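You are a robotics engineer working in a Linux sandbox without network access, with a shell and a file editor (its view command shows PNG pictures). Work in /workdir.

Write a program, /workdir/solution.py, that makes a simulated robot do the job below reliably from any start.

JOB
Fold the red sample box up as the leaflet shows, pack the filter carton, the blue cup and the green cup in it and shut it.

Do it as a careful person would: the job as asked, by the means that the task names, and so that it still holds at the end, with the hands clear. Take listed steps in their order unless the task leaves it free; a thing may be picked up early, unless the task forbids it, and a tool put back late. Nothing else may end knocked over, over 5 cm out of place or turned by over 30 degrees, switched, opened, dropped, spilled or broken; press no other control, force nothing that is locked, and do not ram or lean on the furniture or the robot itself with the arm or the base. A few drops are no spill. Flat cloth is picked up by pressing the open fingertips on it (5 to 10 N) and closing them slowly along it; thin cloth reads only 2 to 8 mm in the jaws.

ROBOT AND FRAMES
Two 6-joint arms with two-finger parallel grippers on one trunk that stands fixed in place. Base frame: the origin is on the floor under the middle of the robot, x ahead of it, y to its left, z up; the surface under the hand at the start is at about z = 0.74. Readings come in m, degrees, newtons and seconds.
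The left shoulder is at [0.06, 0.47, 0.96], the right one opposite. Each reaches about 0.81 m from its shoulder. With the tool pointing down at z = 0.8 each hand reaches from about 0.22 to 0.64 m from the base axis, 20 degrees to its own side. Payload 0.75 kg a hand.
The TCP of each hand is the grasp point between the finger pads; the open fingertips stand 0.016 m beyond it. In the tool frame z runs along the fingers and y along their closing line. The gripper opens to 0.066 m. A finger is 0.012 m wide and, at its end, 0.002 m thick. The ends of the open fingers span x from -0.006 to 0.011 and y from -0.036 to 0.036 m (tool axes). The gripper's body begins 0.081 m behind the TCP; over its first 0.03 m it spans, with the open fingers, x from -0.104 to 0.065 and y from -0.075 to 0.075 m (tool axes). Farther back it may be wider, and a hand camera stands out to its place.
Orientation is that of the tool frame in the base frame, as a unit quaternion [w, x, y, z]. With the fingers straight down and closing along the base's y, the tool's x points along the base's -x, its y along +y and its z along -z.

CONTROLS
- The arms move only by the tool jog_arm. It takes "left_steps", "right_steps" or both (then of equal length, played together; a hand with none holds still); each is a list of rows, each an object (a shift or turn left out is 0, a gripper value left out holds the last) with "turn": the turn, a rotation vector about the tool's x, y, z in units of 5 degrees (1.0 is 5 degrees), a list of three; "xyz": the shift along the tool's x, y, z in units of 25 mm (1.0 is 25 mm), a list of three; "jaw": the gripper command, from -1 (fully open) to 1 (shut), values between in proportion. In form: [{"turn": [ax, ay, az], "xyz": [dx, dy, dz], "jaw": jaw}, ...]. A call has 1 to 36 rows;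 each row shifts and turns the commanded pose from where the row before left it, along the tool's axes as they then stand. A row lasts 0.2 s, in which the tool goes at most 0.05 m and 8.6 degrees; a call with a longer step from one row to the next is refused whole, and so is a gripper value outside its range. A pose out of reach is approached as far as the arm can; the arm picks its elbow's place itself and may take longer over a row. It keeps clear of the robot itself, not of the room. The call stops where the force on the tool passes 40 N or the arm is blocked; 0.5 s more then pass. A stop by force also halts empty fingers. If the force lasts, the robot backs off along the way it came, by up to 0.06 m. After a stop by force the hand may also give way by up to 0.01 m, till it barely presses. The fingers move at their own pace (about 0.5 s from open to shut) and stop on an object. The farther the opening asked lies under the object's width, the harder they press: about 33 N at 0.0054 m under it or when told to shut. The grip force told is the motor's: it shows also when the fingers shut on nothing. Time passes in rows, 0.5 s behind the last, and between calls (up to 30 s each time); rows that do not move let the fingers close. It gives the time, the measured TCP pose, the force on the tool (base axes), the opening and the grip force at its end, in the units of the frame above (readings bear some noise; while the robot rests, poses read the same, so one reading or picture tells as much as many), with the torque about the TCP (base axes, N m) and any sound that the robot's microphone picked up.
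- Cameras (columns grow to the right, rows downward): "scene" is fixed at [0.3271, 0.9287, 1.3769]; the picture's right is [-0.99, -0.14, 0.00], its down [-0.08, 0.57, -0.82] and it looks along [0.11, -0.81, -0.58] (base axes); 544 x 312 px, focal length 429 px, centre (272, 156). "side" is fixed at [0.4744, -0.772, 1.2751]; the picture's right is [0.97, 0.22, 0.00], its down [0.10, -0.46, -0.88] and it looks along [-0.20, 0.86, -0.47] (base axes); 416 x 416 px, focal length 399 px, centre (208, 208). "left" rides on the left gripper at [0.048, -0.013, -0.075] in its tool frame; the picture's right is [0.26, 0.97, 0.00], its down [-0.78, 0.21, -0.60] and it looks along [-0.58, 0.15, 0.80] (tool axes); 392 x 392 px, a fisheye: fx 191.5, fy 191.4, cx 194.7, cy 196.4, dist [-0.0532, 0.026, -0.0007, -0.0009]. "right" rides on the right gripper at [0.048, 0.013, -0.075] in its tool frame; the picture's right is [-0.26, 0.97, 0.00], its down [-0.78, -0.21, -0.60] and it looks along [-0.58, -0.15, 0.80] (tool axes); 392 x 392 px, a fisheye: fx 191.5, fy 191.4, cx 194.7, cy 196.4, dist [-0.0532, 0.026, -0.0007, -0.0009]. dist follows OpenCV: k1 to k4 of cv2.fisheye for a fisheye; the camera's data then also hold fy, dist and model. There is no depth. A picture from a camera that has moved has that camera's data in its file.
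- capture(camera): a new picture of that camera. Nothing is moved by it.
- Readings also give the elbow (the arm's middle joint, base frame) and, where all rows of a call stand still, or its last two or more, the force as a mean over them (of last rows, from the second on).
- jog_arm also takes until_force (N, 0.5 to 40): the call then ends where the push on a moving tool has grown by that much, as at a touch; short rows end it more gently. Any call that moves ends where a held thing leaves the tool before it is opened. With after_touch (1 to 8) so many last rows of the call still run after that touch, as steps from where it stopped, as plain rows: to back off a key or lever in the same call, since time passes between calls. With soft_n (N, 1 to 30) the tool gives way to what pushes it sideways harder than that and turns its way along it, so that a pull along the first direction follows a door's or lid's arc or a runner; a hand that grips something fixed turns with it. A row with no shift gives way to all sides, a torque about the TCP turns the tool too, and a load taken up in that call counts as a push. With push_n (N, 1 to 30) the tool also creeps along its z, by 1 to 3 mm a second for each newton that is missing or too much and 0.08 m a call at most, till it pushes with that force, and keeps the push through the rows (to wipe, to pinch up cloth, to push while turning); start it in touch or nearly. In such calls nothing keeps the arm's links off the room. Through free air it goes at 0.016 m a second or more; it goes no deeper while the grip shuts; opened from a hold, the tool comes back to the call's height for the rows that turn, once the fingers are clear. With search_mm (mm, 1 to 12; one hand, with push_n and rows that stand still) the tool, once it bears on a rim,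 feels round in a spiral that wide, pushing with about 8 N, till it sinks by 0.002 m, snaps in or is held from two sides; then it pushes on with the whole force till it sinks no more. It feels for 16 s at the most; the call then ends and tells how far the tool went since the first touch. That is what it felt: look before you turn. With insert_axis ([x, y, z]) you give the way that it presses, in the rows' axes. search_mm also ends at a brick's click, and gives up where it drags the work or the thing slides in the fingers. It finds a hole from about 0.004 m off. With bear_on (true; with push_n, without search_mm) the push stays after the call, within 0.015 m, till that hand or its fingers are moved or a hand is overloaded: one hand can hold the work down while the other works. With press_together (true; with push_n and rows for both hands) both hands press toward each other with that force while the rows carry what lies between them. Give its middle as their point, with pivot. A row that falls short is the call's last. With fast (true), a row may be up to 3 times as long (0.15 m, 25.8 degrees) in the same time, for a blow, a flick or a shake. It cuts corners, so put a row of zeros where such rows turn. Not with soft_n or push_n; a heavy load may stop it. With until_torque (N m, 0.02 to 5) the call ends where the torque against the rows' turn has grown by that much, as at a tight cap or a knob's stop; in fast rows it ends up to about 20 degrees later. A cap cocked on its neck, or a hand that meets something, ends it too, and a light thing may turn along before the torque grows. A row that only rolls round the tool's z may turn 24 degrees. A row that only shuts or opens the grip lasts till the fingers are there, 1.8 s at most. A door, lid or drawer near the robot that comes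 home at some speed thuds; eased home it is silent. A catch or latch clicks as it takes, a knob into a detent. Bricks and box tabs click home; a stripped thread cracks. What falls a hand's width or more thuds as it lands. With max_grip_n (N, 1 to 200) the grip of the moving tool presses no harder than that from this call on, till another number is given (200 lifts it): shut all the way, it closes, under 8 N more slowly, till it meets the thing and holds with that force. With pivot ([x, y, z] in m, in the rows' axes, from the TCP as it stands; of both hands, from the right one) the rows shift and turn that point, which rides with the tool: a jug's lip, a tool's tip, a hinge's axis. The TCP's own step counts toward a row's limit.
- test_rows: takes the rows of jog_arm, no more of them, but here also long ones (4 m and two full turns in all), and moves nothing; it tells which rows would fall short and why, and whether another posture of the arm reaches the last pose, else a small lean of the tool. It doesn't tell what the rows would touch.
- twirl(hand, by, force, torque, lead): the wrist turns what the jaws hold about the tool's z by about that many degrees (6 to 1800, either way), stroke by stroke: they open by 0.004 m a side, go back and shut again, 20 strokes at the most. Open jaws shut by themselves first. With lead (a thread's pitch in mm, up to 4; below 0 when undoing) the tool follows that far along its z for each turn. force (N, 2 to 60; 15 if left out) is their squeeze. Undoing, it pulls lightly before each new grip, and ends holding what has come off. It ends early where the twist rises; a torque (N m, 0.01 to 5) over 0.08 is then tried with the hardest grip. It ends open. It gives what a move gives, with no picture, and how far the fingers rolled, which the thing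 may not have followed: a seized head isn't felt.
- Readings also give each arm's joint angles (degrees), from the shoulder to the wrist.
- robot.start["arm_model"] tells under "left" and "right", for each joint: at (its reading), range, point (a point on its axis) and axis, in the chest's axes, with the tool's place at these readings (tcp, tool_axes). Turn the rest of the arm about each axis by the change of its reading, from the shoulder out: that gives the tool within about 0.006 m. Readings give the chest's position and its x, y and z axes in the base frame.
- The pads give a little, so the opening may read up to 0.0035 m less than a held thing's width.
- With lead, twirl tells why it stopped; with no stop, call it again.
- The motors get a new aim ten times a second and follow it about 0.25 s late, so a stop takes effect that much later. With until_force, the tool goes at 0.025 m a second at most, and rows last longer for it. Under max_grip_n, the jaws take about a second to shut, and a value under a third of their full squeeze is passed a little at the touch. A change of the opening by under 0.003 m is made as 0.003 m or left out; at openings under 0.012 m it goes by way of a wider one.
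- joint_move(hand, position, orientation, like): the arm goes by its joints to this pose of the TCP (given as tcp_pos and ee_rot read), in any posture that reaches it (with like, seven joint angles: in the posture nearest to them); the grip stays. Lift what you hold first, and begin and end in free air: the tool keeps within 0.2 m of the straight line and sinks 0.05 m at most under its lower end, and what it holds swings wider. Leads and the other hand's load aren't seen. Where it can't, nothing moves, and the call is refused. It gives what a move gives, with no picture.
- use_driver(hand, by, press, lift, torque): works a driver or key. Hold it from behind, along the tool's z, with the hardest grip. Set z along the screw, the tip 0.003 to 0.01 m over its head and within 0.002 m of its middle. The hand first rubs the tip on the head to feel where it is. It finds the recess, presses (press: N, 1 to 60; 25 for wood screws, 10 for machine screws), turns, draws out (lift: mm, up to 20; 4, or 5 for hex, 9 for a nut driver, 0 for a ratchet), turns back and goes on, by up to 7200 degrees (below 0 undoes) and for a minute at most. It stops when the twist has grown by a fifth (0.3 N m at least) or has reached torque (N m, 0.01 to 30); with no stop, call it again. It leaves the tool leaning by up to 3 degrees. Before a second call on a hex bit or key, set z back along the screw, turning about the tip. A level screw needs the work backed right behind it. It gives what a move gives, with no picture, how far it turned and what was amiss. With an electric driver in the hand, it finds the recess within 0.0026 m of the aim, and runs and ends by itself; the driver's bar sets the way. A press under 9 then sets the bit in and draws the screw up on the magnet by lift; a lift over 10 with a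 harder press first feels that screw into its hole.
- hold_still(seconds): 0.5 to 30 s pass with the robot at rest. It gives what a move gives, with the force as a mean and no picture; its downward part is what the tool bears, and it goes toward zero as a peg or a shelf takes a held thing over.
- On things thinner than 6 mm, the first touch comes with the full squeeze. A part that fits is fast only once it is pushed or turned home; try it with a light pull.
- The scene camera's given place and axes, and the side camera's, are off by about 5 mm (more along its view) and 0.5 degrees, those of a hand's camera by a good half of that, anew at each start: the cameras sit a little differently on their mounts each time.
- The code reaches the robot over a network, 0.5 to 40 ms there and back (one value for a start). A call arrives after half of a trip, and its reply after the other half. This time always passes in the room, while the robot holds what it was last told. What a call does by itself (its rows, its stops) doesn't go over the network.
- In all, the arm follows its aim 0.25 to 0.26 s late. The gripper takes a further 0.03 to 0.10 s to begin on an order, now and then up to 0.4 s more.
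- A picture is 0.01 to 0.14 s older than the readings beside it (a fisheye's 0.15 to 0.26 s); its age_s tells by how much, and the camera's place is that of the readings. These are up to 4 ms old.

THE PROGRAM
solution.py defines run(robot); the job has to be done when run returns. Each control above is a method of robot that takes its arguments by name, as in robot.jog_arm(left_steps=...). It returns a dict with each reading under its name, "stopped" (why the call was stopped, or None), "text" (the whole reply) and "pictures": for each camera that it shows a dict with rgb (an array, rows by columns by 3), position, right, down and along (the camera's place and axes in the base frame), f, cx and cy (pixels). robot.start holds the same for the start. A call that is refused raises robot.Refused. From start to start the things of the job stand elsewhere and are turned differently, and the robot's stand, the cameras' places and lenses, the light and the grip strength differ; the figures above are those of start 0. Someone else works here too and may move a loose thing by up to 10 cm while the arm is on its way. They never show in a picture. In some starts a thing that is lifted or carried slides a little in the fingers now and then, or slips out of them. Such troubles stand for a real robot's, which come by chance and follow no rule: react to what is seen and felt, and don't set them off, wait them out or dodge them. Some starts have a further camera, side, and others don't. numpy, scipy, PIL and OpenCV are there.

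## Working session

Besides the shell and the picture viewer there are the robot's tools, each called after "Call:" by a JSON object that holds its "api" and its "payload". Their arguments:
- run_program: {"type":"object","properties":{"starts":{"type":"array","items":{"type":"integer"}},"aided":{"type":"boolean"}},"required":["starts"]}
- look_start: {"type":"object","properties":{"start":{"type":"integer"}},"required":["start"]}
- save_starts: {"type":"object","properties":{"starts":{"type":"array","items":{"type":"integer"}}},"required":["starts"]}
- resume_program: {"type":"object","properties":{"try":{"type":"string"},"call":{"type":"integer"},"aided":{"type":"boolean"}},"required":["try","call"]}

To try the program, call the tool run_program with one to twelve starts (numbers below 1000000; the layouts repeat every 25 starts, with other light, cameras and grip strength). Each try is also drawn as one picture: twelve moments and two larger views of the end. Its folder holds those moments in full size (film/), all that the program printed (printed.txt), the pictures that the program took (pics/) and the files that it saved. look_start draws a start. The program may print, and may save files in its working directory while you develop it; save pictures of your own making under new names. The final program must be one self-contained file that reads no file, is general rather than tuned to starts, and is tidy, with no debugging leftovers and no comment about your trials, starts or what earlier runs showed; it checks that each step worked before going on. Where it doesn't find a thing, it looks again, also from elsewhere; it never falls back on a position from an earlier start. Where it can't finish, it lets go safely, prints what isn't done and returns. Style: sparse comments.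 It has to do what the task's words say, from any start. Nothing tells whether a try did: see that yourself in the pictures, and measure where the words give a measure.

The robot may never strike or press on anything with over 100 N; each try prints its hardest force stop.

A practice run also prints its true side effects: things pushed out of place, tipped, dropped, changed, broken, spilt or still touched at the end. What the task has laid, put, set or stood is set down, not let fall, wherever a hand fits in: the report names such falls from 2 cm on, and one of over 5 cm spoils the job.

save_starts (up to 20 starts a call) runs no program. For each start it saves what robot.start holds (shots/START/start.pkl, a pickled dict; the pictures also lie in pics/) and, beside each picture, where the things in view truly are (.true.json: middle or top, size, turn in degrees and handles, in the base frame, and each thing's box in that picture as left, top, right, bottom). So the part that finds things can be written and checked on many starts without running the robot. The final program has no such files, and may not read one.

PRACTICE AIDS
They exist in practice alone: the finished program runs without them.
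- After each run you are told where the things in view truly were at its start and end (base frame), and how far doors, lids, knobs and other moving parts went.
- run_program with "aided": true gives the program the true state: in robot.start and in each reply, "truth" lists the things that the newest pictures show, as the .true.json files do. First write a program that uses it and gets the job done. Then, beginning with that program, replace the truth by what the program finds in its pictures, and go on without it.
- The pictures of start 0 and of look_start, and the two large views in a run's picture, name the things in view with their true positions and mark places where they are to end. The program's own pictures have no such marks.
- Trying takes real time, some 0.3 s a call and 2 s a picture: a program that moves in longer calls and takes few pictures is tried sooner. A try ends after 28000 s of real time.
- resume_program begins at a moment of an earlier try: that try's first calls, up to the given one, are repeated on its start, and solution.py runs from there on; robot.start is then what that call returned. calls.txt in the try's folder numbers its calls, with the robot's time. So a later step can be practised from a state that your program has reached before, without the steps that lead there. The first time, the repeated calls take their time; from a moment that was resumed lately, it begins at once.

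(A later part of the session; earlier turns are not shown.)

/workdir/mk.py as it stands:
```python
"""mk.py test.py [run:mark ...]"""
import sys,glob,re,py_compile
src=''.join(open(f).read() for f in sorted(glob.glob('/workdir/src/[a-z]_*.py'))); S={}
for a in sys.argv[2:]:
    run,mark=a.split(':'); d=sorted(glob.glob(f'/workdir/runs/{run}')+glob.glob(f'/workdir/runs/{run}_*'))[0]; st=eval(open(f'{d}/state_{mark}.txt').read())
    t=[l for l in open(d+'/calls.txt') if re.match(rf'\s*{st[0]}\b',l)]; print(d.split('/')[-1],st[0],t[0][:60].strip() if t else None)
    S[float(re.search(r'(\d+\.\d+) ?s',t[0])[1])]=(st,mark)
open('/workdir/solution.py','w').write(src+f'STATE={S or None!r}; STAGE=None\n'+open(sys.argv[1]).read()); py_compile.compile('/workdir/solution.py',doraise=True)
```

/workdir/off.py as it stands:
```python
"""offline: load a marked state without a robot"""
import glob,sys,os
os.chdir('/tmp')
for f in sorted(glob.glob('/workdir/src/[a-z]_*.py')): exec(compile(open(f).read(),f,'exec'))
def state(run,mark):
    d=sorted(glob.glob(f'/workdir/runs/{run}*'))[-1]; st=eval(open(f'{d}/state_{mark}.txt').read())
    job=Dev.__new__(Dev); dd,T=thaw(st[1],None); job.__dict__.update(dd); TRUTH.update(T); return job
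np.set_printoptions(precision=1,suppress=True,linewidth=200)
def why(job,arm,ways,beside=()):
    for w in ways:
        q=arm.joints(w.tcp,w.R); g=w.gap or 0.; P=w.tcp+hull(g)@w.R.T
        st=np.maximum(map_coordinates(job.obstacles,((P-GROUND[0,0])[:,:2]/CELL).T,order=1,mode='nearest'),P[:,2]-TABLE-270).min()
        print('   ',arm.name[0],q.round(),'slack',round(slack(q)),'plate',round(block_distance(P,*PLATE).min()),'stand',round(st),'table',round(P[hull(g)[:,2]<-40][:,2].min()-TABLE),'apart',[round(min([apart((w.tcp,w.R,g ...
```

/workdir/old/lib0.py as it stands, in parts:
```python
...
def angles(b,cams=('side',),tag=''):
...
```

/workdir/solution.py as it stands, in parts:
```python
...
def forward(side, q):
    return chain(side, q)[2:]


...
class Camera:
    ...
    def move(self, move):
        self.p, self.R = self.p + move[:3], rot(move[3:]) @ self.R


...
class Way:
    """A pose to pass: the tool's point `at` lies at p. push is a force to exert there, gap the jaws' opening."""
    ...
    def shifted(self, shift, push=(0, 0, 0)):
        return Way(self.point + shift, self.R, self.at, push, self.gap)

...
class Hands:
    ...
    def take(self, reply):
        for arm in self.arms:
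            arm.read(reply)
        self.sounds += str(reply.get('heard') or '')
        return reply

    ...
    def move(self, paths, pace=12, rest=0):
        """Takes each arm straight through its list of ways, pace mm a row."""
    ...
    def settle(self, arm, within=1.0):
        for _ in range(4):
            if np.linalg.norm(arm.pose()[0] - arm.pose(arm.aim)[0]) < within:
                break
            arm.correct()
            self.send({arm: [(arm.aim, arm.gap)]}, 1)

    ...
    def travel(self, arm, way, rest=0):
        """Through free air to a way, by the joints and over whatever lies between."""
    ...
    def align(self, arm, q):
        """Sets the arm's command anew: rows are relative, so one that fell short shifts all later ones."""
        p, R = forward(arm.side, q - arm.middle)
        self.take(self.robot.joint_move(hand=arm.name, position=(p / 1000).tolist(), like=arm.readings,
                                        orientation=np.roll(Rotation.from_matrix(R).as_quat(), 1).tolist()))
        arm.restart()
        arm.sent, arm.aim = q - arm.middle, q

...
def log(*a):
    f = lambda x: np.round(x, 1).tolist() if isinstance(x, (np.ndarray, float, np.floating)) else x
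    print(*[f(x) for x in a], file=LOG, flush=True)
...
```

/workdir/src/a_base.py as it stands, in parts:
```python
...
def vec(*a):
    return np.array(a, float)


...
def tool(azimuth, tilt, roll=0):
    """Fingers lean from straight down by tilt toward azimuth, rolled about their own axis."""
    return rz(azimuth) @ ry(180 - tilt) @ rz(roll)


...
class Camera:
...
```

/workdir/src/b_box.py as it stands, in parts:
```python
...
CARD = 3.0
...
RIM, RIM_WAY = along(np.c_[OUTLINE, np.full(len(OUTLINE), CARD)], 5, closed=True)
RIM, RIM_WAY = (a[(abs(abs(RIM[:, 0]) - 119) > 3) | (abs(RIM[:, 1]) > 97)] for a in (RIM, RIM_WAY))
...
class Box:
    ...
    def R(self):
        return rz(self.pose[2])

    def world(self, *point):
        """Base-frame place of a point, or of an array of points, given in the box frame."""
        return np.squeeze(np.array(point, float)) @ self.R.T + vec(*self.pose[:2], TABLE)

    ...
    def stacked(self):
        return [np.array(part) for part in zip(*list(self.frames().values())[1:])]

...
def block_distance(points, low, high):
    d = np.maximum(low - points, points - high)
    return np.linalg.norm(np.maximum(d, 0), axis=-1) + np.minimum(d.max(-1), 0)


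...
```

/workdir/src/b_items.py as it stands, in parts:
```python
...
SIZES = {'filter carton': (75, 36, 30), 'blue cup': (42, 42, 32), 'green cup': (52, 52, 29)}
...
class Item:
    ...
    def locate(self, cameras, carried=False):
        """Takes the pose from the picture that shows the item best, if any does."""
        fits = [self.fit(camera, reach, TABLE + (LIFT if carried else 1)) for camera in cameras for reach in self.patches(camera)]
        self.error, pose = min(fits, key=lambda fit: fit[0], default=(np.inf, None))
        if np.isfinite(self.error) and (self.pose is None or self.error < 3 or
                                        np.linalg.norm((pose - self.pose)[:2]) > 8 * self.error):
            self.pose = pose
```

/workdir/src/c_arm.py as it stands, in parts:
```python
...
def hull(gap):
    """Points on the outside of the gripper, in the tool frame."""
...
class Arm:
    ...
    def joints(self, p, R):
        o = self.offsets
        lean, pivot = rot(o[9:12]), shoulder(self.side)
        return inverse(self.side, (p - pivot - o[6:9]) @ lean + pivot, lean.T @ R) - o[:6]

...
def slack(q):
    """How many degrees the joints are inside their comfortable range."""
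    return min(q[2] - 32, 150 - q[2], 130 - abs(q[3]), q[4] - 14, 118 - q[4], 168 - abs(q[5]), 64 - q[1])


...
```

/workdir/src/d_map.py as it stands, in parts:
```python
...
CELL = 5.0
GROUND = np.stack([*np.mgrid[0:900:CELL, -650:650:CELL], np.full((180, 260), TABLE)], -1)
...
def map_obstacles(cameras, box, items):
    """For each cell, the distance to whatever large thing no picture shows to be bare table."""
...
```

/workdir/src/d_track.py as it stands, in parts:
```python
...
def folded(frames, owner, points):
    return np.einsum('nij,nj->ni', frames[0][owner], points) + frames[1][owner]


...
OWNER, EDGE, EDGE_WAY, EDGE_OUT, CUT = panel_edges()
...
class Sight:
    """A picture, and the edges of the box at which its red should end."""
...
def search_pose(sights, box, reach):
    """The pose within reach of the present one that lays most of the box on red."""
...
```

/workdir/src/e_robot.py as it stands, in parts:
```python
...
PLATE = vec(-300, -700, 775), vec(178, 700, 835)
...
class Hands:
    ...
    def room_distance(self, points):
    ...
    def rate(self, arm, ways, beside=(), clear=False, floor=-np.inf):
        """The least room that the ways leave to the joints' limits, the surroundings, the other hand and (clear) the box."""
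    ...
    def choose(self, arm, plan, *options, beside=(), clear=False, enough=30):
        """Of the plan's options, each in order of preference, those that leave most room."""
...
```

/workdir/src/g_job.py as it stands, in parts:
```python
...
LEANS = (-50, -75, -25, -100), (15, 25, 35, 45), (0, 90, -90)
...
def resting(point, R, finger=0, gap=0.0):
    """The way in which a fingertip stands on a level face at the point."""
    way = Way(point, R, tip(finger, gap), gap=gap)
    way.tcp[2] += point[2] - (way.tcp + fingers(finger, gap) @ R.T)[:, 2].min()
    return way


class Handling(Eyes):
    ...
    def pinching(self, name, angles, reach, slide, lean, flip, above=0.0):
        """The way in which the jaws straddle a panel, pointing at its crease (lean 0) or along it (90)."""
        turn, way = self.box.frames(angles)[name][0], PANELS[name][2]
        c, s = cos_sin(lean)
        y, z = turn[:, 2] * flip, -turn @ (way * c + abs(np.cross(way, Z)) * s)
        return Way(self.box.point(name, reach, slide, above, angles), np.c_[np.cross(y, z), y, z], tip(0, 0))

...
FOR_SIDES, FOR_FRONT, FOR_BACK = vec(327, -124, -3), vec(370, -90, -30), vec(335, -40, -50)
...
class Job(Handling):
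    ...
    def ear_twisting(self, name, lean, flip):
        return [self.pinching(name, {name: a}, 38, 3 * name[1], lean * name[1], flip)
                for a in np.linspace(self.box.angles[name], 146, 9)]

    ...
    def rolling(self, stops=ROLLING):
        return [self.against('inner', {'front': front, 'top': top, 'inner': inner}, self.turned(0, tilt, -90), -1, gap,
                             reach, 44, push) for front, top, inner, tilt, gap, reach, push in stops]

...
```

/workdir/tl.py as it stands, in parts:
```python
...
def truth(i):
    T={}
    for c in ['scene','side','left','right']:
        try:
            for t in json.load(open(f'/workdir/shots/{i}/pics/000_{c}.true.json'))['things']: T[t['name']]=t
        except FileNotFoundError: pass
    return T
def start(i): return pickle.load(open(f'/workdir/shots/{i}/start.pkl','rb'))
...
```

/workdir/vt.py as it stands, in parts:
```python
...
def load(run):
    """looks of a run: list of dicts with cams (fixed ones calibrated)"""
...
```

```bash
cd /workdir; grep -E "TEXT|roll" runs/075_start16/log.txt | cut -c1-520 | head -30; sed -n 1,114p runs/074_start17/log.txt | cut -c1-200 | grep -v "^\[.*prising" | tail -60;  sed -n 164,190p runs/074_start17/log.txt | cut -c1-200
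```

```text
TEXT 503 jog_arm left joints allow a turn about the tool's z of: [120.0, -230.0] ["left joints allow a turn about the tool's z of"]
TEXT 504 jog_arm right joints allow a turn about the tool's z of: [330.0, -20.0] ["right joints allow a turn about the tool's z of"]
TEXT 505 hold_still  []
TEXT 526 jog_arm left joints allow a turn about the tool's z of: [130.0, -210.0] | right joints allow a turn about the tool's z of: [290.0, -60.0] ["left joints allow a turn about the tool's z of", "right joints allow a turn about the tool's z of"]
TEXT 555 jog_arm left hand out of reach, approached as far as the arm can: row 2 (row 2: the arm would meet the robot's body; short by 0.006 m and 0.0 degrees) | left joints allow a turn about the tool's z of: [170.0, -20.0] ['left hand out of reach, approached as far as the arm can', "left joints allow a turn about the tool's z of"]
[887] roll l aim [-98.5, 44.0, 90.6] err [0.9, 1.7, 14.6] F [-10.0, 8.0, 2.0] w 49.6 feR=87 front=48 top=1 inner=1 feL=87
[890] roll l aim [-53.7, 44.0, 95.6] err [4.2, 8.3, 13.5] F [-12.0, 8.0, 0.0] w 49.6 
[892] roll l aim [-41.2, 44.0, 90.6] err [2.6, 8.8, 9.4] F [-11.0, 8.0, 1.0] w 49.6 
[893] roll l aim [-33.4, 44.0, 81.4] err [0.5, 4.8, 7.8] F [-12.0, 8.0, 2.0] w 49.6 
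[894] roll l aim [-25.7, 44.0, 67.9] err [-3.4, 2.5, 7.3] F [-12.0, 7.0, 3.0] w 49.6 
[896] roll l aim [-26.1, 44.0, 55.2] err [-3.7, 3.7, 4.6] F [2.0, -0.0, 4.0] w 49.6 
[896] roll l aim [-25.9, 44.0, 47.4] err [-5.6, 0.2, 4.9] F [-13.0, 8.0, 3.0] w 49.6 
[898] roll l aim [-22.9, 44.0, 32.4] err [-7.8, -2.2, 5.2] F [-14.0, 7.0, 3.0] w 46.9 
[899] roll l aim [-27.2, 44.0, 20.3] err [-6.1, -2.1, 7.0] F [-14.0, 8.0, 3.0] w 43.9 
[900] roll l aim [-31.6, 44.0, 16.3] err [-7.4, -0.8, 2.6] F [8.0, -4.0, -2.0] w 37.7 front=41
[902] roll l aim [-36.5, 44.0, 12.9] err [-7.2, -2.7, 4.7] F [21.0, -13.0, -7.0] w 32.0 front=40
[903] roll l aim [-40.4, 44.0, 10.9] err [-6.2, -3.8, 7.0] F [12.0, -7.0, -5.0] w 27.9 
TEXT 602 jog_arm right hand out of reach, approached as far as the arm can: row 7 (row 7: the arm would meet the other arm; short by 0.004 m and 0.0 degrees) | right joints allow a turn about the tool's z of: [10.0, -80.0] ['right hand out of reach, approached as far as the arm can', "right joints allow a turn about the tool's z of"]
TEXT 651 jog_arm left hand out of reach, approached as far as the arm can: row 31 (row 31: the arm would meet the robot's body; short by 0.014 m and 4.0 degrees) | left joints allow a turn about the tool's z of: [320.0, -20.0] ['left hand out of reach, approached as far as the arm can', "left joints allow a turn about the tool's z of"]
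[170] look set_down d=1 err [-0.6, 0.3, 0.4]
[170] done 
MARK 3 118
STEP 3 bring the blank within reach
choice left [(0, 110, 3.0), -50, 15, 0] 30
choice right [(90, -110, 3.0), -100, 35, 0] 30
[185] look drag_blank d=0 err [-0.4, 0.0, 0.4]
[195] dragged l aim [4.7, 114.2, 5.0] err [-1.0, -2.7, -1.2] F [2.0, -11.0, 2.0] w 0.0 r aim [91.4, -111.2, 4.6] err [-1.4, 3.2, 2.8] F [-11.0, -2.0, 17.0] w 0.0  box [2.0, 7.0, -4.0]
[198] look drag_blank d=10 err [-1.5, -0.5, 0.3]
[198] done  box [2.0, 0.0, -0.0]
MARK 4 136
STEP 4 fold the left side
choice right [0, 1] 9.1
[213] look prise d=1 err [-1.5, 0.5, 0.2]
[221] pressed r aim [-0.0, 87.2, 3.0] err [0.3, -1.0, 1.2] F [-0.0, -1.0, 29.0] w 55.8 
[227] spanned r aim [-0.0, 87.2, 3.0] err [0.3, -1.6, 1.4] F [-0.0, 0.0, 30.0] w 51.9 
[248] look prise d=4 err [-0.8, 0.7, 0.2] sL=15(19)
[248] prised sL=19
choice right [(0, -45, 3.0), -100, 35, 90] 30
[258] look press d=1 err [-1.3, 0.1, 0.4]
[269] look fold_side d=1 err [-0.4, -1.1, 0.4] sL=12(15)
TROUBLE the side is too low for a finger
align left
align right
align right
[295] look inspect d=10 err [-1.4, 0.4, 0.1] sL=12(16)
[325] look inspect d=1 err [-1.7, -0.0, 0.0] sL=12(16)
choice right [25, 1] 14.9
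[349] look prise d=1 err [-1.2, 0.9, 0.1]
[357] pressed r aim [25.0, 87.2, 3.0] err [0.5, -0.2, 1.3] F [-2.0, -3.0, 27.0] w 56.4 sL=16
[363] spanned r aim [25.0, 87.2, 3.0] err [1.6, -0.4, 1.5] F [0.0, 1.0, 28.0] w 48.3  box [2.0, 3.0, -0.0]
[383] look prise d=3 err [-0.3, 1.0, 0.1] sL=28(31)
[383] prised sL=31
choice right [(0, -45, 3.0), -100, 35, 90] 30
[393] look press d=2 err [-1.2, -0.2, 0.4]
align left
[407] look fold_side d=1 err [-1.4, -0.5, 0.2] sL=24(26)
[417] over l aim [-0.0, 61.3, 28.1] err [-3.9, 0.8, -3.6] F [-11.0, 18.0, 10.0] w 30.0 sL=140 beL=-10 feL=-10 box [10.0, -7.0, -5.0]
[435] look fold_side d=13 err [-1.2, -1.4, 0.8] sL=81(84)
[435] done sL=84 beL=-2 feL=-2
MARK 5 278
STEP 5 fold the right side
choice right [25, 1] 29.9
[456] look prise d=1 err [-1.0, -1.5, 1.1]
[463] pressed r aim [25.0, -87.2, 3.0] err [0.3, -0.5, 1.2] F [-4.0, -6.0, 32.0] w 55.2 
[469] spanned r aim [25.0, -87.2, 3.0] err [0.4, 1.4, 1.3] F [-7.0, -7.0, 30.0] w 50.4 
[490] look prise d=7 err [-0.8, -0.9, 0.5] sR=18(20)
[490] prised sR=20
choice left [(0, 45, 3.0), -50, 25, 90] 9.0
[503] look press d=1 err [-1.8, 0.1, 0.4]
[516] look fold_side d=2 err [-1.4, -0.3, 0.4] sR=18(18)
[527] over r aim [-0.0, -61.3, 28.1] err [2.3, -2.1, -0.6] F [-3.0, -9.0, 10.0] w 30.3 beR=-15 sR=142 feR=-15 box [2.0, -1.0, -0.0]
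[544] look fold_side d=0 err [-2.2, -0.8, 0.3] sR=85(85) feR=0(-7) beR=0(-7)
[544] done beR=-7 sR=85 feR=-7 box [2.0, 0.0, -0.0]
MARK 6 340
STEP 6 fold a front ear
choice left [105, 1] 28.8
choice right [(110, -10, 3.0), -50, 15, 0] 30
align left
[556] look press d=2 err [-1.3, -2.3, 0.4] feR=0(-7) beR=0(-7)
align left
align left
align left
[913] look inspect d=0 err [-1.6, -0.5, 0.4] beL=-1(-2) feR=0(-6) beR=0(-6)
choice left [(0, 50, 3.0), -50, 25, 0] 2.1
align left
choice right [(135, -65, 3.0), -100, 35, 0] 21.9
[943] look drag_blank d=1 err [-2.1, -0.5, 0.5] feR=0(-6) beR=0(-6)
[951] dragged l aim [-0.9, 53.2, 6.1] err [2.4, -2.7, -1.2] F [4.0, -15.0, 4.0] w 0.0 r aim [127.3, -59.1, 4.9] err [14.4, -10.6, 3.0] F [11.0, 2.0, 2.0] w 0.0 sL=75 feL=86 box [8.0, -5.0, -1.0]
[955] look drag_blank d=4 err [-1.8, -0.2, -0.2] sL=81(75) feR=0(-6)
choice left [105, -1] 2.9
choice right [(0, -20, 3.0), -100, 25, -90] 17.6
align left
[967] look press d=1 err [-1.2, -1.5, -0.1] sL=81(75) feR=0(-6)
align left
[979] look clamp d=2 err [-0.8, -1.9, 1.1] sL=73(75) beL=-1(-2) feR=0(-6)
[988] clamped l aim [99.0, 105.1, 45.0] err [-1.8, 1.6, -2.5] F [-1.0, 1.0, -2.0] w 1.8 sL=73 beR=-5 box [1.0, 3.0, -0.0]
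[995] over l aim [29.3, 79.4, 35.3] err [2.7, 2.3, -2.4] F [-9.0, 9.0, -0.0] w 1.8 r aim [-2.0, -19.5, 3.8] err [2.1, 1.8, 0.8] F [-3.0, -5.0, 23.0] w 0.0 beL=144 box [2.0, 3.0, -0.0]
[1015] look fold_ear d=2 err [-1.1, -0.2, -0.1] beL=86(86) feR=0(-6)
[1015] done beL=86 sR=84
MARK 8 597
STEP 8 fold a back ear
choice right [90, 1] 30
choice left [(-10, 0, 3.0), -50, 35, -90] 7.3
[1029] look press d=1 err [-1.3, 1.2, -0.1] feR=0(-6)
[1041] look clamp d=2 err [-0.8, -1.1, -0.1] sL=73(83) feL=88(95) sR=85(84) feR=0(-6) beR=-6(-5)
[1050] clamped r aim [103.1, -99.2, 46.0] err [-0.0, 0.2, -0.4] F [10.0, 7.0, -0.0] w 1.8 sL=84 feL=95 box [2.0, 0.0, 0.0]
```

View /workdir/runs/074_start17/film.png

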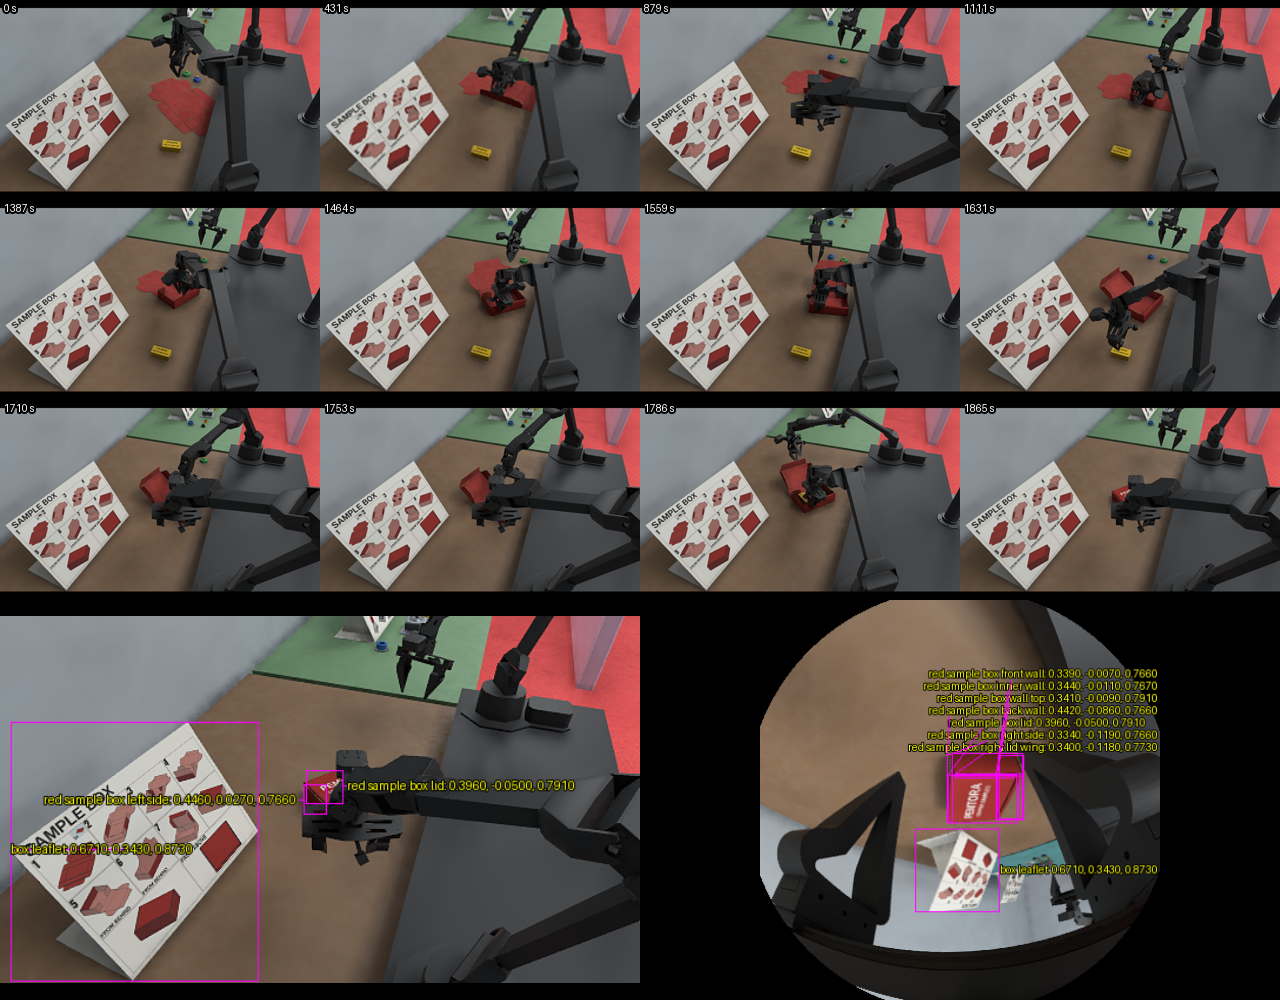

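```bash
cd /workdir; cat > t49.py <<'E'
from off import *
import pickle
for run in ('074_start14','074_start16','074_start17','074_start19'):
    rec=pickle.load(open(f'/workdir/runs/{run}/rec.pkl','rb'))
    print(run,[(r['tag'],round(r['time']),r['angles'].get(('side',1)),r['angles'].get(('side',-1))) for r in rec if r['cam']=='right' and r['tag'] in('prise','press','fold_side')][:22])
j=state('074_start17',7); print(j.box.pose)
for lean in (90,105,75,118):
  for flip in (1,-1):
    print(lean,flip); why(j,j.left,j.ear_twisting(('back ear',1),lean,flip)[::4])
j=state('074_start16',10); j.box.pose=vec(368,-90,-30); j.box.angles['front']=48
for tilt in (20,10,0):
  for fr,push in ((48,-10),(48,-5),(55,-5)):
    s=j.rolling([(fr,0,0,tilt,50,40,push)])[0]
    P=s.tcp+hull(50.)@s.R.T; d=block_distance(P,*PLATE); print(tilt,fr,push,s.tcp,d.min().round(1),hull(50.)[d.argmin()],P[d.argmin()])
E
python3 t49.py
```

```text
074_start14 [('prise', 187, 0.0, -0.0), ('prise', 211, 1.0, -0.0), ('prise', 216, 1.0, -0.0), ('prise', 249, 19.2, 0.0), ('press', 259, 19.2, 0.0), ('fold_side', 272, 18.7, 0.0), ('fold_side', 300, 83.2, 0.1), ('prise', 321, 83.2, 0.1), ('prise', 354, 82.9, 19.7), ('press', 367, 82.9, 19.7), ('fold_side', 379, 82.9, 19.7), ('fold_side', 408, 82.9, 84.5), ('press', 418, 82.9, 84.5), ('press', 476, 82.6, 84.5), ('press', 534, 82.0, 84.4), ('press', 590, 82.0, 84.4), ('press', 692, 81.9, 85.1)]
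074_start16 [('prise', 211, -0.0, -0.0), ('prise', 237, 2.6, 0.0), ('prise', 242, 2.6, 0.0), ('prise', 278, 19.8, 0.1), ('press', 288, 19.8, 0.1), ('fold_side', 298, 13.4, 0.1), ('prise', 380, 16.4, 0.1), ('prise', 414, 33.3, 0.1), ('press', 424, 33.3, 0.1), ('fold_side', 435, 27.0, 0.1), ('fold_side', 462, 82.3, 0.1), ('prise', 477, 82.3, 0.1), ('prise', 508, 82.1, 19.4), ('press', 521, 82.1, 19.4), ('fold_side', 533, 79.3, 19.4), ('fold_side', 562, 78.6, 83.7), ('press', 573, 78.6, 83.7), ('press', 636, 77.7, 83.6), ('press', 698, 77.6, 83.6), ('press', 760, 77.6, 82.8), ('press', 859, 77.5, 84.2), ('press', 1063, 76.5, 84.2)]
074_start17 [('prise', 213, -0.0, -0.0), ('prise', 248, 19.1, 0.0), ('press', 258, 19.1, 0.0), ('fold_side', 269, 15.2, 0.1), ('prise', 349, 15.7, 0.1), ('prise', 383, 30.9, 0.1), ('press', 393, 30.9, 0.1), ('fold_side', 407, 25.8, 0.1), ('fold_side', 435, 84.2, 0.1), ('prise', 456, 84.2, 0.1), ('prise', 490, 84.0, 19.6), ('press', 503, 84.0, 19.6), ('fold_side', 516, 84.0, 17.7), ('fold_side', 544, 84.0, 84.8), ('press', 556, 84.0, 84.8), ('press', 622, 82.9, 84.8), ('press', 730, 82.9, 84.5), ('press', 835, 82.9, 84.3), ('press', 967, 75.0, 84.2), ('press', 1029, 73.0, 84.1), ('press', 1093, 83.7, 85.1), ('press', 1194, 83.7, 84.9)]
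074_start19 [('prise', 210, -0.0, 0.0), ('prise', 236, 1.1, 0.0), ('prise', 241, 1.1, 0.0), ('prise', 272, 19.2, 0.1), ('press', 282, 19.2, 0.1), ('fold_side', 296, 12.7, 0.1), ('press', 378, 20.1, 0.2), ('fold_side', 390, 12.1, 0.2), ('prise', 496, 15.9, 0.0), ('prise', 530, 31.8, 0.0), ('press', 541, 31.8, 0.0), ('fold_side', 553, 26.3, 0.0), ('fold_side', 580, 84.7, 0.1), ('prise', 596, 84.7, 0.1), ('prise', 626, 84.6, 19.5), ('press', 638, 84.6, 19.5), ('fold_side', 650, 84.5, 19.5), ('fold_side', 679, 84.5, 84.1), ('press', 689, 84.5, 84.1), ('press', 747, 83.5, 84.1), ('press', 806, 82.1, 84.1), ('press', 858, 82.1, 84.4)]
[ 342.  -133.1  -10.4]
90 1
    l [-52.  77.  11.  -3.  90. 139.] slack -21 plate 161 stand 129 table 86 apart [99]
    l [ -55.   76.   11.   -3.   90. -151.] slack -21 plate 169 stand 152 table 89 apart [99]
    l [-57.  76.  11.  -3.  90. -80.] slack -21 plate 144 stand 134 table 87 apart [99]
90 -1
    l [-51.  77.  11.  -3.  90. -40.] slack -21 plate 217 stand 126 table 86 apart [99]
    l [-55.  76.  11.  -3.  90.  28.] slack -21 plate 170 stand 188 table 90 apart [99]
    l [-57.  76.  11.  -3.  90.  99.] slack -21 plate 100 stand 192 table 87 apart [99]
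105 1
    l [-55.  69.  27.   8.  70. 133.] slack -5 plate 129 stand 143 table 77 apart [99]
    l [ -53.   68.   31.  -12.   66. -145.] slack -4 plate 165 stand 142 table 79 apart [99]
    l [-52.  78.  11. -18.  93. -74.] slack -21 plate 168 stand 112 table 78 apart [99]
105 -1
    l [-54.  77.  11.   8.  78. -45.] slack -21 plate 192 stand 138 table 79 apart [99]
    l [-53.  73.  20. -11.  72.  33.] slack -12 plate 166 stand 149 table 81 apart [99]
    l [-52.  77.  11. -18.  93. 105.] slack -21 plate 139 stand 146 table 79 apart [99]
75 1
    l [-48.  77.  11. -13. 101. 142.] slack -21 plate 200 stand 121 table 79 apart [99]
    l [ -57.   76.   11.    4.  103. -153.] slack -21 plate 173 stand 170 table 90 apart [99]
    l [-62.  70.  24.  13.  82. -88.] slack -8 plate 122 stand 163 table 84 apart [99]
75 -1
    l [-48.  77.  11. -13. 101. -38.] slack -21 plate 243 stand 120 table 77 apart [99]
    l [-58.  77.  11.   4. 103.  26.] slack -21 plate 173 stand 207 table 89 apart [99]
    l [-63.  70.  24.  13.  81.  92.] slack -8 plate 66 stand 216 table 83 apart [99]
118 1
    l [-58.  60.  51.  24.  50. 119.] slack 4 plate 99 stand 155 table 62 apart [99]
    l [ -50.   58.   56.  -29.   44. -128.] slack 6 plate 162 stand 125 table 49 apart [99]
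    l [-48.  80.  11. -30.  97. -71.] slack -21 plate 190 stand 99 table 54 apart [99]
118 -1
    l [-58.  61.  48.  23.  52. -60.] slack 3 plate 171 stand 149 table 70 apart [99]
    l [-51.  59.  53. -27.  45.  50.] slack 5 plate 163 stand 127 table 69 apart [99]
    l [-49.  79.  11. -30.  97. 109.] slack -21 plate 172 stand 105 table 70 apart [99]
20 48 -10 [242.8  38.3 805.3] 0.1 [ 23.8  49.2 -43. ] [178.1  48.2 828.9]
20 48 -5 [246.1  36.4 808.6] 3.4 [ 23.8  49.2 -43. ] [181.4  46.3 832.2]
20 55 -5 [254.3  31.7 818.4] 13.5 [ 23.8  49.2 -43. ] [189.6  41.6 841.9]
10 48 -10 [242.3  38.6 808.4] 7.9 [ 21.2  47.8 -33. ] [185.9  46.6 832.6]
10 48 -5 [245.5  36.7 811.7] 11.2 [ 21.2  47.8 -33. ] [189.2  44.7 836. ]
10 55 -5 [253.8  31.9 822. ] 22.5 [ 21.2  47.8 -33. ] [197.5  39.9 846.2]
0 48 -10 [240.3  39.7 809. ] 12.5 [ 21.2  47.8 -33. ] [188.3  45.2 842. ]
0 48 -5 [243.5  37.9 812.3] 17.0 [ 21.2  47.8 -33. ] [191.5  43.3 845.3]
0 55 -5 [252.9  32.5 824.3] 29.4 [ 19.   45.  -23.6] [204.4  38.5 847.9]
```

```bash
cd /workdir; W=120 ./L "^choice" 074 | awk '/^==/{print; next} $NF<6' | head -40; W=120 ./L "^choice" 072 | awk '/^==/{print; next} $NF<4' | head -40; cat > t49.py <<'E'
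from off import *
for run in ('074_start14','074_start17','074_start19'):
  j=state(run,7)
  for d in ((0,0,0),(10,0,0),(0,-10,0),(0,0,-5),(-10,0,0),(0,10,0),(0,0,5),(-10,10,0)):
    j.box.pose=FOR_SIDES+d; o=[]
    for name in (('front ear', 1), ('back ear', 1), ('back ear', -1), ('front ear', -1)):
        j.box.angles[name]=0.
        arm=j.arms[::name[1]][0]
        opt=j.choose(arm, lambda *o: j.ear_twisting(name, *o)[::2], (90, 105, 75, 118), (1, -1)); o.append((opt,round(j.room)))
    print(run,d,o, round(j.room_distance(folded(j.box.stacked(),OWNER,EDGE)).min()))
E
python3 t49.py
```

```text
== 074_start14
choice right [(-59.5, -30, 54), np.float64(-60.841439966844376), 25, 90] -0.7
== 074_start16
choice left [(0, 20, 3.0), -50, 25, -90] 5.5
choice right [(-59.5, -30, 54), np.float64(-60.10174159886783), 25, 90] 4.7
choice right [(-59.5, -30, 54), np.float64(-58.62579032268229), 25, 90] 4.5
== 074_start17
choice left [90, -1] -41.6
choice left [90, -1] -41.6
choice left [90, -1] -41.6
choice left [(0, 50, 3.0), -50, 25, 0] 2.1
choice left [105, -1] 2.9
choice right [(-59.5, -30, 54), np.float64(-60.8598864240149), 25, 90] -0.1
== 074_start19
choice left [105, -1] -2.5
choice right [(-59.5, -30, 54), np.float64(-61.17484856518962), 25, 90] 0.8
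== 072_start11
choice left [105, -1] -4.2
choice right [(-59.5, -30, 54), np.float64(-60.85593342141196), 25, 90] -2.2
== 072_start12
choice left [105, -1] 2.9
== 072_start2
choice left [105, -1] -26.5
== 072_start6
choice left [105, -1] -4.4
choice right [(-59.5, -30, 54), np.float64(-60.78963707059345), 25, 90] 0.7
== 072_start8
choice right [(-59.5, -30, 54), np.float64(-61.41447213811654), 25, 90] 3.9
== 072_start9
choice left [105, -1] -4.4
choice right [(-59.5, -30, 54), np.float64(-60.31482580390998), 25, 90] 3.9
074_start14 (0, 0, 0) [([105, 1], 23), ([105, -1], 8), ([90, 1], 30), ([90, -1], 16)] 24
074_start14 (10, 0, 0) [([105, 1], 30), ([105, -1], 3), ([90, 1], 30), ([90, -1], 18)] 34
074_start14 (0, -10, 0) [([105, 1], 23), ([105, -1], 2), ([90, 1], 30), ([90, -1], 16)] 24
074_start14 (0, 0, -5) [([105, 1], 30), ([105, -1], -2), ([90, 1], 30), ([90, -1], 7)] 16
074_start14 (-10, 0, 0) [([90, 1], 16), ([105, -1], 11), ([90, 1], 30), ([90, -1], 6)] 14
074_start14 (0, 10, 0) [([105, 1], 23), ([105, -1], 12), ([90, 1], 30), ([90, -1], 16)] 24
074_start14 (0, 0, 5) [([90, 1], 16), ([105, -1], 15), ([90, 1], 30), ([90, -1], 18)] 25
074_start14 (-10, 10, 0) [([90, 1], 16), ([105, -1], 16), ([90, 1], 30), ([90, -1], 6)] 14
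074_start17 (0, 0, 0) [([105, 1], 23), ([105, -1], 4), ([90, 1], 30), ([90, -1], 16)] 24
074_start17 (10, 0, 0) [([105, 1], 30), ([105, -1], -1), ([90, 1], 30), ([90, -1], 19)] 34
074_start17 (0, -10, 0) [([105, 1], 23), ([105, -1], -2), ([90, 1], 30), ([90, -1], 16)] 24
074_start17 (0, 0, -5) [([105, 1], 30), ([105, -1], -6), ([90, 1], 30), ([90, -1], 7)] 16
074_start17 (-10, 0, 0) [([90, 1], 16), ([105, -1], 8), ([90, 1], 30), ([90, -1], 7)] 14
074_start17 (0, 10, 0) [([105, 1], 23), ([105, -1], 9), ([90, 1], 30), ([90, -1], 16)] 24
074_start17 (0, 0, 5) [([90, 1], 16), ([105, -1], 12), ([90, 1], 30), ([90, -1], 19)] 25
074_start17 (-10, 10, 0) [([90, 1], 16), ([105, -1], 13), ([90, 1], 30), ([90, -1], 7)] 14
074_start19 (0, 0, 0) [([105, 1], 23), ([105, -1], 3), ([90, 1], 30), ([90, -1], 16)] 23
074_start19 (10, 0, 0) [([105, 1], 30), ([105, -1], -2), ([90, 1], 30), ([90, -1], 18)] 33
074_start19 (0, -10, 0) [([105, 1], 23), ([105, -1], -4), ([90, 1], 30), ([90, -1], 16)] 23
074_start19 (0, 0, -5) [([105, 1], 30), ([105, -1], -8), ([90, 1], 30), ([90, -1], 6)] 16
074_start19 (-10, 0, 0) [([90, 1], 16), ([105, -1], 7), ([90, 1], 30), ([90, -1], 6)] 13
074_start19 (0, 10, 0) [([105, 1], 23), ([105, -1], 9), ([90, 1], 30), ([90, -1], 16)] 23
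074_start19 (0, 0, 5) [([90, 1], 16), ([105, -1], 11), ([90, 1], 30), ([90, -1], 18)] 25
074_start19 (-10, 10, 0) [([90, 1], 16), ([105, -1], 12), ([90, 1], 30), ([90, -1], 6)] 13
```

```bash
cd /workdir; cat tl.py; python3 - <<'E'
from tl import *
for i in range(20):
    t=truth(i); t=t if isinstance(t,dict) else {x['name']:x for x in t}
    print(i,{k:v for k,v in t.get('box leaflet',{}).items() if k not in('name','box','box_px')}, [n for n in t if not n.startswith('red') and n not in ('box leaflet','filter carton','blue cup','green cup')])
E
```

```text
import json,pickle,numpy as np
def truth(i):
    T={}
    for c in ['scene','side','left','right']:
        try:
            for t in json.load(open(f'/workdir/shots/{i}/pics/000_{c}.true.json'))['things']: T[t['name']]=t
        except FileNotFoundError: pass
    return T
def start(i): return pickle.load(open(f'/workdir/shots/{i}/start.pkl','rb'))
import cv2,glob,os
def lastrun(k=1): return sorted(glob.glob('/workdir/runs/*'))[-k]
def rec(d=None): return pickle.load(open((d or lastrun())+'/rec.pkl','rb'))
def sheet(ims,cols,out,size=None,labels=None):
    if size: 
        o=[]
        for i in ims:
            f=min(size[0]/i.shape[1],size[1]/i.shape[0]); j=cv2.resize(i,None,fx=f,fy=f,interpolation=cv2.INTER_CUBIC if f>1 else cv2.INTER_AREA)
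            c=np.zeros((size[1],size[0],3),np.uint8); c[:j.shape[0],:j.shape[1]]=j[:size[1],:size[0]]; o.append(c)
        ims=o
    ims=[np.ascontiguousarray(i) for i in ims]
    if labels:
        for i,l in zip(ims,labels): cv2.putText(i,str(l),(3,14),0,0.5,(255,255,0),1,cv2.LINE_AA)
    while len(ims)%cols: ims.append(np.zeros_like(ims[0]))
    cv2.imwrite(out,np.vstack([np.hstack(ims[i:i+cols]) for i in range(0,len(ims),cols)])[:,:,::-1])
def proj(P,X):
    X=np.asarray(X,float); Rc=np.array([P['right'],P['down'],P['along']]); c=(X-np.array(P['position']))@Rc.T
    if P.get('model')=='fisheye':
        r=np.hypot(c[...,0],c[...,1])+1e-12; th=np.arctan2(r,c[...,2]); k=P['dist']; d=th*(1+k[0]*th**2+k[1]*th**4+k[2]*th**6+k[3]*th**8)
        return np.stack([P['cx']+P['f']*d*c[...,0]/r,P['cy']+P['fy']*d*c[...,1]/r],-1)
    return np.stack([P['cx']+P['f']*c[...,0]/c[...,2],P['cy']+P['f']*c[...,1]/c[...,2]],-1)
0 {} []
1 {} []
2 {} []
3 {} []
4 {} []
5 {} []
6 {} []
7 {} []
8 {} []
9 {} []
10 {} []
11 {} []
12 {} []
13 {} []
14 {} []
15 {} []
16 {} []
17 {} []
18 {} []
19 {} []
```

```bash
cd /workdir; cat > t49.py <<'E'
from off import *
j=state('074_start17',7); name=('back ear',1); j.box.angles[name]=0.
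for pose in (FOR_SIDES, FOR_SIDES+(8,-6,-3), vec(342,-133,-10.4)):
  j.box.pose=pose; print(pose)
  for a in (0,36,73,110,128,146):
    print(a,[round(slack(j.left.joints(w.tcp,w.R))) for lean in (60,70,80,90,100,110,120,130) for w in [j.pinching(name,{name:a},38,3,lean,-1)]])
  for lean in (90,75,105):
   for flip in (1,-1):
    ways=j.ear_twisting(name,lean,flip)[::2]; r=j.rate(j.right,ways); o=None
    if r>5:
      spots=[(x,y,CARD) for x,y in((0,20),(-20,20),(-30,0),(-100,10))]; o=j.choose(j.left,lambda spot,az,t,ro:[resting(j.box.world(*spot),tool(az,t,ro))],spots,*LEANS,beside=ways,clear=True)
    print('right',lean,flip,round(r),o,round(j.room))
E
python3 t49.py
```

```text
[ 327. -124.   -3.]
0 [-21, -21, -21, -21, 2, 8, 10, 11]
36 [-21, -21, -21, -21, 1, 10, 13, 0]
73 [-21, -21, -21, -21, 1, 10, 14, 9]
110 [-21, -21, -21, -21, 2, 6, 8, 7]
128 [-21, -21, -21, -1, 3, 4, 3, 1]
146 [-3, 1, 3, 4, 3, 1, -4, -12]
right 90 1 -3 None 30
right 90 -1 -201 None 30
right 75 1 -41 None 30
right 75 -1 -189 None 30
right 105 1 -6 None 30
right 105 -1 -204 None 30
[ 335. -130.   -6.]
0 [-21, -21, -21, -21, -8, 3, 7, 9]
36 [-21, -21, -21, -21, -11, 6, 12, 0]
73 [-21, -21, -21, -21, -11, 5, 10, 12]
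110 [-21, -21, -21, -21, -7, 1, 3, 3]
128 [-21, -21, -21, -21, -5, -3, -4, -7]
146 [-7, -3, -1, -1, -4, -14, -21, -21]
right 90 1 -3 None 30
right 90 -1 -201 None 30
right 75 1 -41 None 30
right 75 -1 -189 None 30
right 105 1 -7 None 30
right 105 -1 -204 None 30
[ 342.  -133.   -10.4]
0 [-21, -21, -21, -21, -21, -2, 4, 7]
36 [-21, -21, -21, -21, -21, 1, 8, 0]
73 [-21, -21, -21, -21, -21, 0, 6, 8]
110 [-21, -21, -21, -21, -21, -13, -5, -5]
128 [-21, -21, -21, -21, -21, -21, -21, -21]
146 [-9, -7, -9, -21, -21, -21, -21, -21]
right 90 1 -4 None 30
right 90 -1 -201 None 30
right 75 1 -41 None 30
right 75 -1 -189 None 30
right 105 1 -10 None 30
right 105 -1 -204 None 30
```

```bash
cd /workdir; cat > t49.py <<'E'
from off import *
import pickle
def stand(obst,pose):
    P=Box(*pose).world(RIM); return map_coordinates(obst,((P-GROUND[0,0])[:,:2]/CELL).T,order=1,mode='nearest').min()
D=((0,0,0),(-8,8,0),(-8,10,3),(-10,15,3),(-10,25,0),(-10,25,5))
for i in range(20):
    s=pickle.load(open(f'/workdir/shots/{i}/start.pkl','rb')); cams=[Camera(p) for p in s['pictures'].values()]
    box=Box(380,-60,0); box.pose=search_pose([Sight(c) for c in cams],box,vec(220,280,80))
    items=[Item(n) for n in SIZES]; [it.locate(cams) for it in items]
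    ob=map_obstacles(cams,box,items)
    print(i,box.pose,round(stand(ob,box.pose)),[round(stand(ob,FOR_SIDES+d)) for d in D])
for d in sorted(glob.glob('/workdir/runs/07[2-4]*')):
    try: j=state(d.split('/')[-1],4)
    except Exception as e: continue
    print(d[-12:],[round(stand(j.obstacles,FOR_SIDES+d)) for d in D])
E
python3 t49.py
```

```text
0 [309.   33.3  -2.5] 66 [160, 159, 155, 153, 149, 143]
1 [ 366.2 -147.5   30.8] 119 [181, 174, 162, 157, 157, 141]
2 [396.  -16.3   5.8] 142 [287, 284, 276, 273, 270, 261]
3 [ 286.  -194.2    9.2] 108 [49, 53, 52, 53, 51, 49]
4 [350.2 -92.1  15. ] 94 [150, 149, 140, 138, 138, 128]
5 [313.5 -97.9  -2.5] 142 [163, 158, 148, 144, 142, 131]
6 [331.9  -4.6   6.7] 57 [138, 139, 127, 124, 126, 112]
7 [ 357.1 -112.5   -7.5] 92 [98, 93, 82, 77, 77, 62]
8 [313.5 -86.3  -1.7] 75 [89, 89, 84, 83, 79, 78]
9 [ 361.7 -121.3    5.8] 120 [162, 165, 160, 159, 158, 155]
10 [ 329.6 -106.7  -15. ] 76 [55, 50, 40, 36, 35, 21]
11 [357.1 -16.3  -2.5] 96 [189, 188, 183, 181, 177, 173]
12 [ 281.5 -150.4   20.8] 72 [51, 54, 55, 51, 50, 33]
13 [299.8 -54.2  -0.8] 185 [220, 219, 215, 213, 209, 202]
14 [309.   21.7  31.7] 12 [168, 161, 149, 145, 145, 130]
15 [ 320.4 -208.8    2.5] 76 [15, 11, 4, 5, 2, 3]
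16 [ 343.3 -115.4   10.8] 130 [149, 153, 150, 151, 149, 149]
17 [295.2 -16.3 -35.8] 177 [176, 170, 160, 156, 155, 142]
18 [ 370.8 -185.4   -2.5] 228 [254, 260, 261, 262, 260, 261]
19 [ 322.7 -130.     5. ] 59 [77, 70, 59, 55, 54, 38]
/072_start11 [189, 188, 183, 181, 177, 173]
/072_start12 [80, 83, 80, 76, 78, 58]
s/072_start2 [287, 284, 276, 273, 270, 261]
s/072_start6 [158, 156, 147, 145, 145, 135]
s/072_start8 [115, 117, 109, 106, 108, 91]
s/072_start9 [164, 167, 162, 162, 161, 158]
/073_start13 [255, 256, 248, 245, 247, 232]
/073_start14 [175, 169, 158, 154, 153, 140]
/074_start14 [174, 168, 157, 153, 152, 138]
/074_start16 [149, 153, 149, 149, 148, 145]
/074_start17 [144, 137, 127, 123, 122, 108]
/074_start19 [66, 59, 48, 44, 43, 28]
```

```bash
cd /workdir; cp solution.py /tmp/keep.py; cat > x11.py <<'E'
class Test(Dev):
    def test(s, stage):
        L, R = s.arms
        s.obstacles = np.full(GROUND.shape[:2], 500.)
        s.box.pose = vec(2000, 0, 0)
        for a in s.arms: s.align(a, a.q)
        def show(t):
            log(t, s.robot.t, *[x for a in s.arms for x in (a.name, 'aim', a.pose(a.aim)[0], 'err', a.pose()[0] - a.pose(a.aim)[0])])
        for target, R0 in ((vec(290, 200, 830), tool(0, 20, -90)),):
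            s.travel(L, Way(target, R0, gap=50.)); s.settle(L); s.travel(R, Way(vec(330, -250, 950), tool(0, 0, 0))); s.settle(R); show('start')
            rw = Way(*R.pose(R.aim))
            s.move({L: [Way(target - X * 100, R0), Way(target, R0)], R: [rw.shifted(50 * X), rw.shifted(100 * X)]}); show('after')
            s.move({L: [Way(target + X * 60, R0)]}); show('back')
        s.align(L, L.aim); s.align(R, R.aim); show('aligned')
        R0 = tool(-30, 0, 0); target = vec(600, 250, 900)
        s.travel(L, Way(target, R0)); s.settle(L); show('far')
        p0, r0 = forward(1, L.sent)
        rows = [{'xyz': (r0.T @ X * d).tolist()} for d in [0.8] * 5 + [-0.8] * 5]
        s.take(s.robot.jog_arm(left_steps=rows)); show('beyond')
        s.take(s.robot.jog_arm(left_steps=[{'xyz': (r0.T @ X * -0.8).tolist()}] * 4)); show('back 80')
E
python3 mk.py x11.py
```

```text
(no output)
```

Call:
{"api": "run_program", "payload": {"starts": [0], "aided": true}}

```text
start 0: the program ran to its end; ended at 30 s after 21 calls; force stops 0; side effects: none; picture: runs/076_start0/film.png
truly, at the start (base frame, m): red sample box middle [0.307, 0.032, 0.741], turned -91.0 degrees; filter carton middle [0.534, 0.264, 0.755], turned 71.0 degrees; red sample box inside top [0.309, 0.032, 0.743], turned -91.0 degrees; blue cup middle [0.424, -0.156, 0.756], turned 70.0 degrees; green cup middle [0.298, -0.23, 0.754], turned -121.0 degrees; red sample box left back ear middle [0.398, 0.146, 0.741], turned to 0.0 degrees (shut 90.0, open 0.0); red sample box left lid wing middle [0.485, 0.133, 0.741], turned to 0.0 degrees (shut 90.0, open 0.0); red sample box left side middle [0.31, 0.148, 0.741], turned to 0.0 degrees (shut 90.0, open 0.0); red sample box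 back wall middle [0.396, 0.03, 0.741], turned to -0.0 degrees (shut 90.0, open 0.0); red sample box lid middle [0.48, 0.028, 0.741], turned to -0.0 degrees (shut 90.0, open 0.0); red sample box left front ear middle [0.22, 0.15, 0.741], turned to -0.0 degrees (shut 90.0, open 0.0); red sample box right side middle [0.305, -0.084, 0.741], turned to 0.0 degrees (shut 90.0, open 0.0); red sample box right front ear middle [0.215, -0.082, 0.741], turned to -0.0 degrees (shut 90.0, open 0.0); red sample box lid flap middle [0.559, 0.027, 0.741], turned to 0.0 degrees (shut 90.0, open 0.0); red sample box right back ear middle [0.393, -0.086, 0.741], turned to 0.0 degrees (shut 90.0, open 0.0); red sample box front wall middle [0.219, 0.034, 0.741], turned to -0.0 degrees (shut 90.0, open 0.0)
truly, at the end (base frame, m): red sample box middle [0.307, 0.032, 0.741], turned -91.0 degrees; filter carton middle [0.534, 0.264, 0.755], turned 71.0 degrees; red sample box inside top [0.309, 0.032, 0.743], turned -91.0 degrees; blue cup middle [0.424, -0.156, 0.756], turned 70.0 degrees; green cup middle [0.298, -0.23, 0.754], turned -121.0 degrees; red sample box left lid wing middle [0.485, 0.133, 0.741], turned to 0.0 degrees (shut 90.0, open 0.0); red sample box left back ear middle [0.398, 0.146, 0.741], turned to 0.0 degrees (shut 90.0, open 0.0); box leaflet middle [0.769, 0.309, 0.873], turned -96.0 degrees; red sample box left side middle [0.31, 0.148, 0.741], turned to 0.0 degrees (shut 90.0, open 0.0); red sample box right back ear middle [0.393, -0.086, 0.741], turned to 0.0 degrees (shut 90.0, open 0.0); red sample box lid middle [0.48, 0.028, 0.741], turned to -0.0 degrees (shut 90.0, open 0.0); red sample box lid flap middle [0.559, 0.027, 0.741], turned to 0.0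 degrees (shut 90.0, open 0.0); red sample box right lid wing middle [0.48, -0.077, 0.741], turned to 0.0 degrees (shut 90.0, open 0.0); red sample box back wall middle [0.396, 0.03, 0.741], turned to -0.0 degrees (shut 90.0, open 0.0); red sample box right side middle [0.305, -0.084, 0.741], turned to 0.0 degrees (shut 90.0, open 0.0); red sample box left front ear middle [0.22, 0.15, 0.741], turned to -0.0 degrees (shut 90.0, open 0.0)
truly, parts that move: red sample box left back ear turns from 90 (shut) to 0 (open) degrees: 0 at the start, 0 to 0 on the way, 0 at the end; red sample box left lid wing turns from 90 (shut) to 0 (open) degrees: 0 at the start, 0 to 0 on the way, 0 at the end; red sample box left side turns from 90 (shut) to 0 (open) degrees: 0 at the start, 0 to 0 on the way, 0 at the end; red sample box back wall turns from 90 (shut) to 0 (open) degrees: -0 at the start, -0 to -0 on the way, -0 at the end; red sample box lid turns from 90 (shut) to 0 (open) degrees: -0 at the start, -0 to -0 on the way, -0 at the end; red sample box left front ear turns from 90 (shut) to 0 (open) degrees: -0 at the start, -0 to -0 on the way, -0 at the end; red sample box right side turns from 90 (shut) to 0 (open) degrees: 0 at the start, 0 to 0 on the way, 0 at the end; red sample box right front ear turns from 90 (shut) to 0 (open) degrees: -0 at the start, -0 to -0 on the way, -0 at the end
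```

```bash
cd /workdir; W=420 ./L . 076 | grep -v "TEXT.*joints allow a turn about the tool's z of: [^|]*$"
```

```text
== 076_start0
align left
TEXT 1 joint_move  []
align right
start 14.1 left aim [290.0, 200.0, 830.0] err [0.5, -0.7, 2.4] right aim [330.0, -250.0, 950.0] err [-0.4, -0.1, 0.4]
after 15.2 left aim [290.0, 200.0, 830.0] err [-19.5, 0.6, 3.6] right aim [430.0, -250.0, 950.0] err [-83.3, 0.6, -0.9]
back 17.1 left aim [350.0, 200.0, 830.0] err [-22.7, 4.9, 4.8] right aim [430.0, -250.0, 950.0] err [-82.2, 0.3, -0.3]
align left
align right
aligned 18.9 left aim [350.0, 200.0, 830.0] err [-2.4, 1.3, 1.1] right aim [430.0, -250.0, 950.0] err [-1.4, -0.7, 1.5]
align left
far 28.2 left aim [600.0, 250.0, 900.0] err [0.0, 0.3, 0.3] right aim [430.0, -250.0, 950.0] err [-0.4, -0.1, 1.8]
beyond 29.0 left aim [600.0, 250.0, 900.0] err [8.6, -2.0, 19.5] right aim [430.0, -250.0, 950.0] err [-0.3, 0.0, 1.8]
back 80 30.4 left aim [600.0, 250.0, 900.0] err [-74.8, 1.3, 4.6] right aim [430.0, -250.0, 950.0] err [-0.3, 0.0, 1.8]
END 21 30.4 real 8
```

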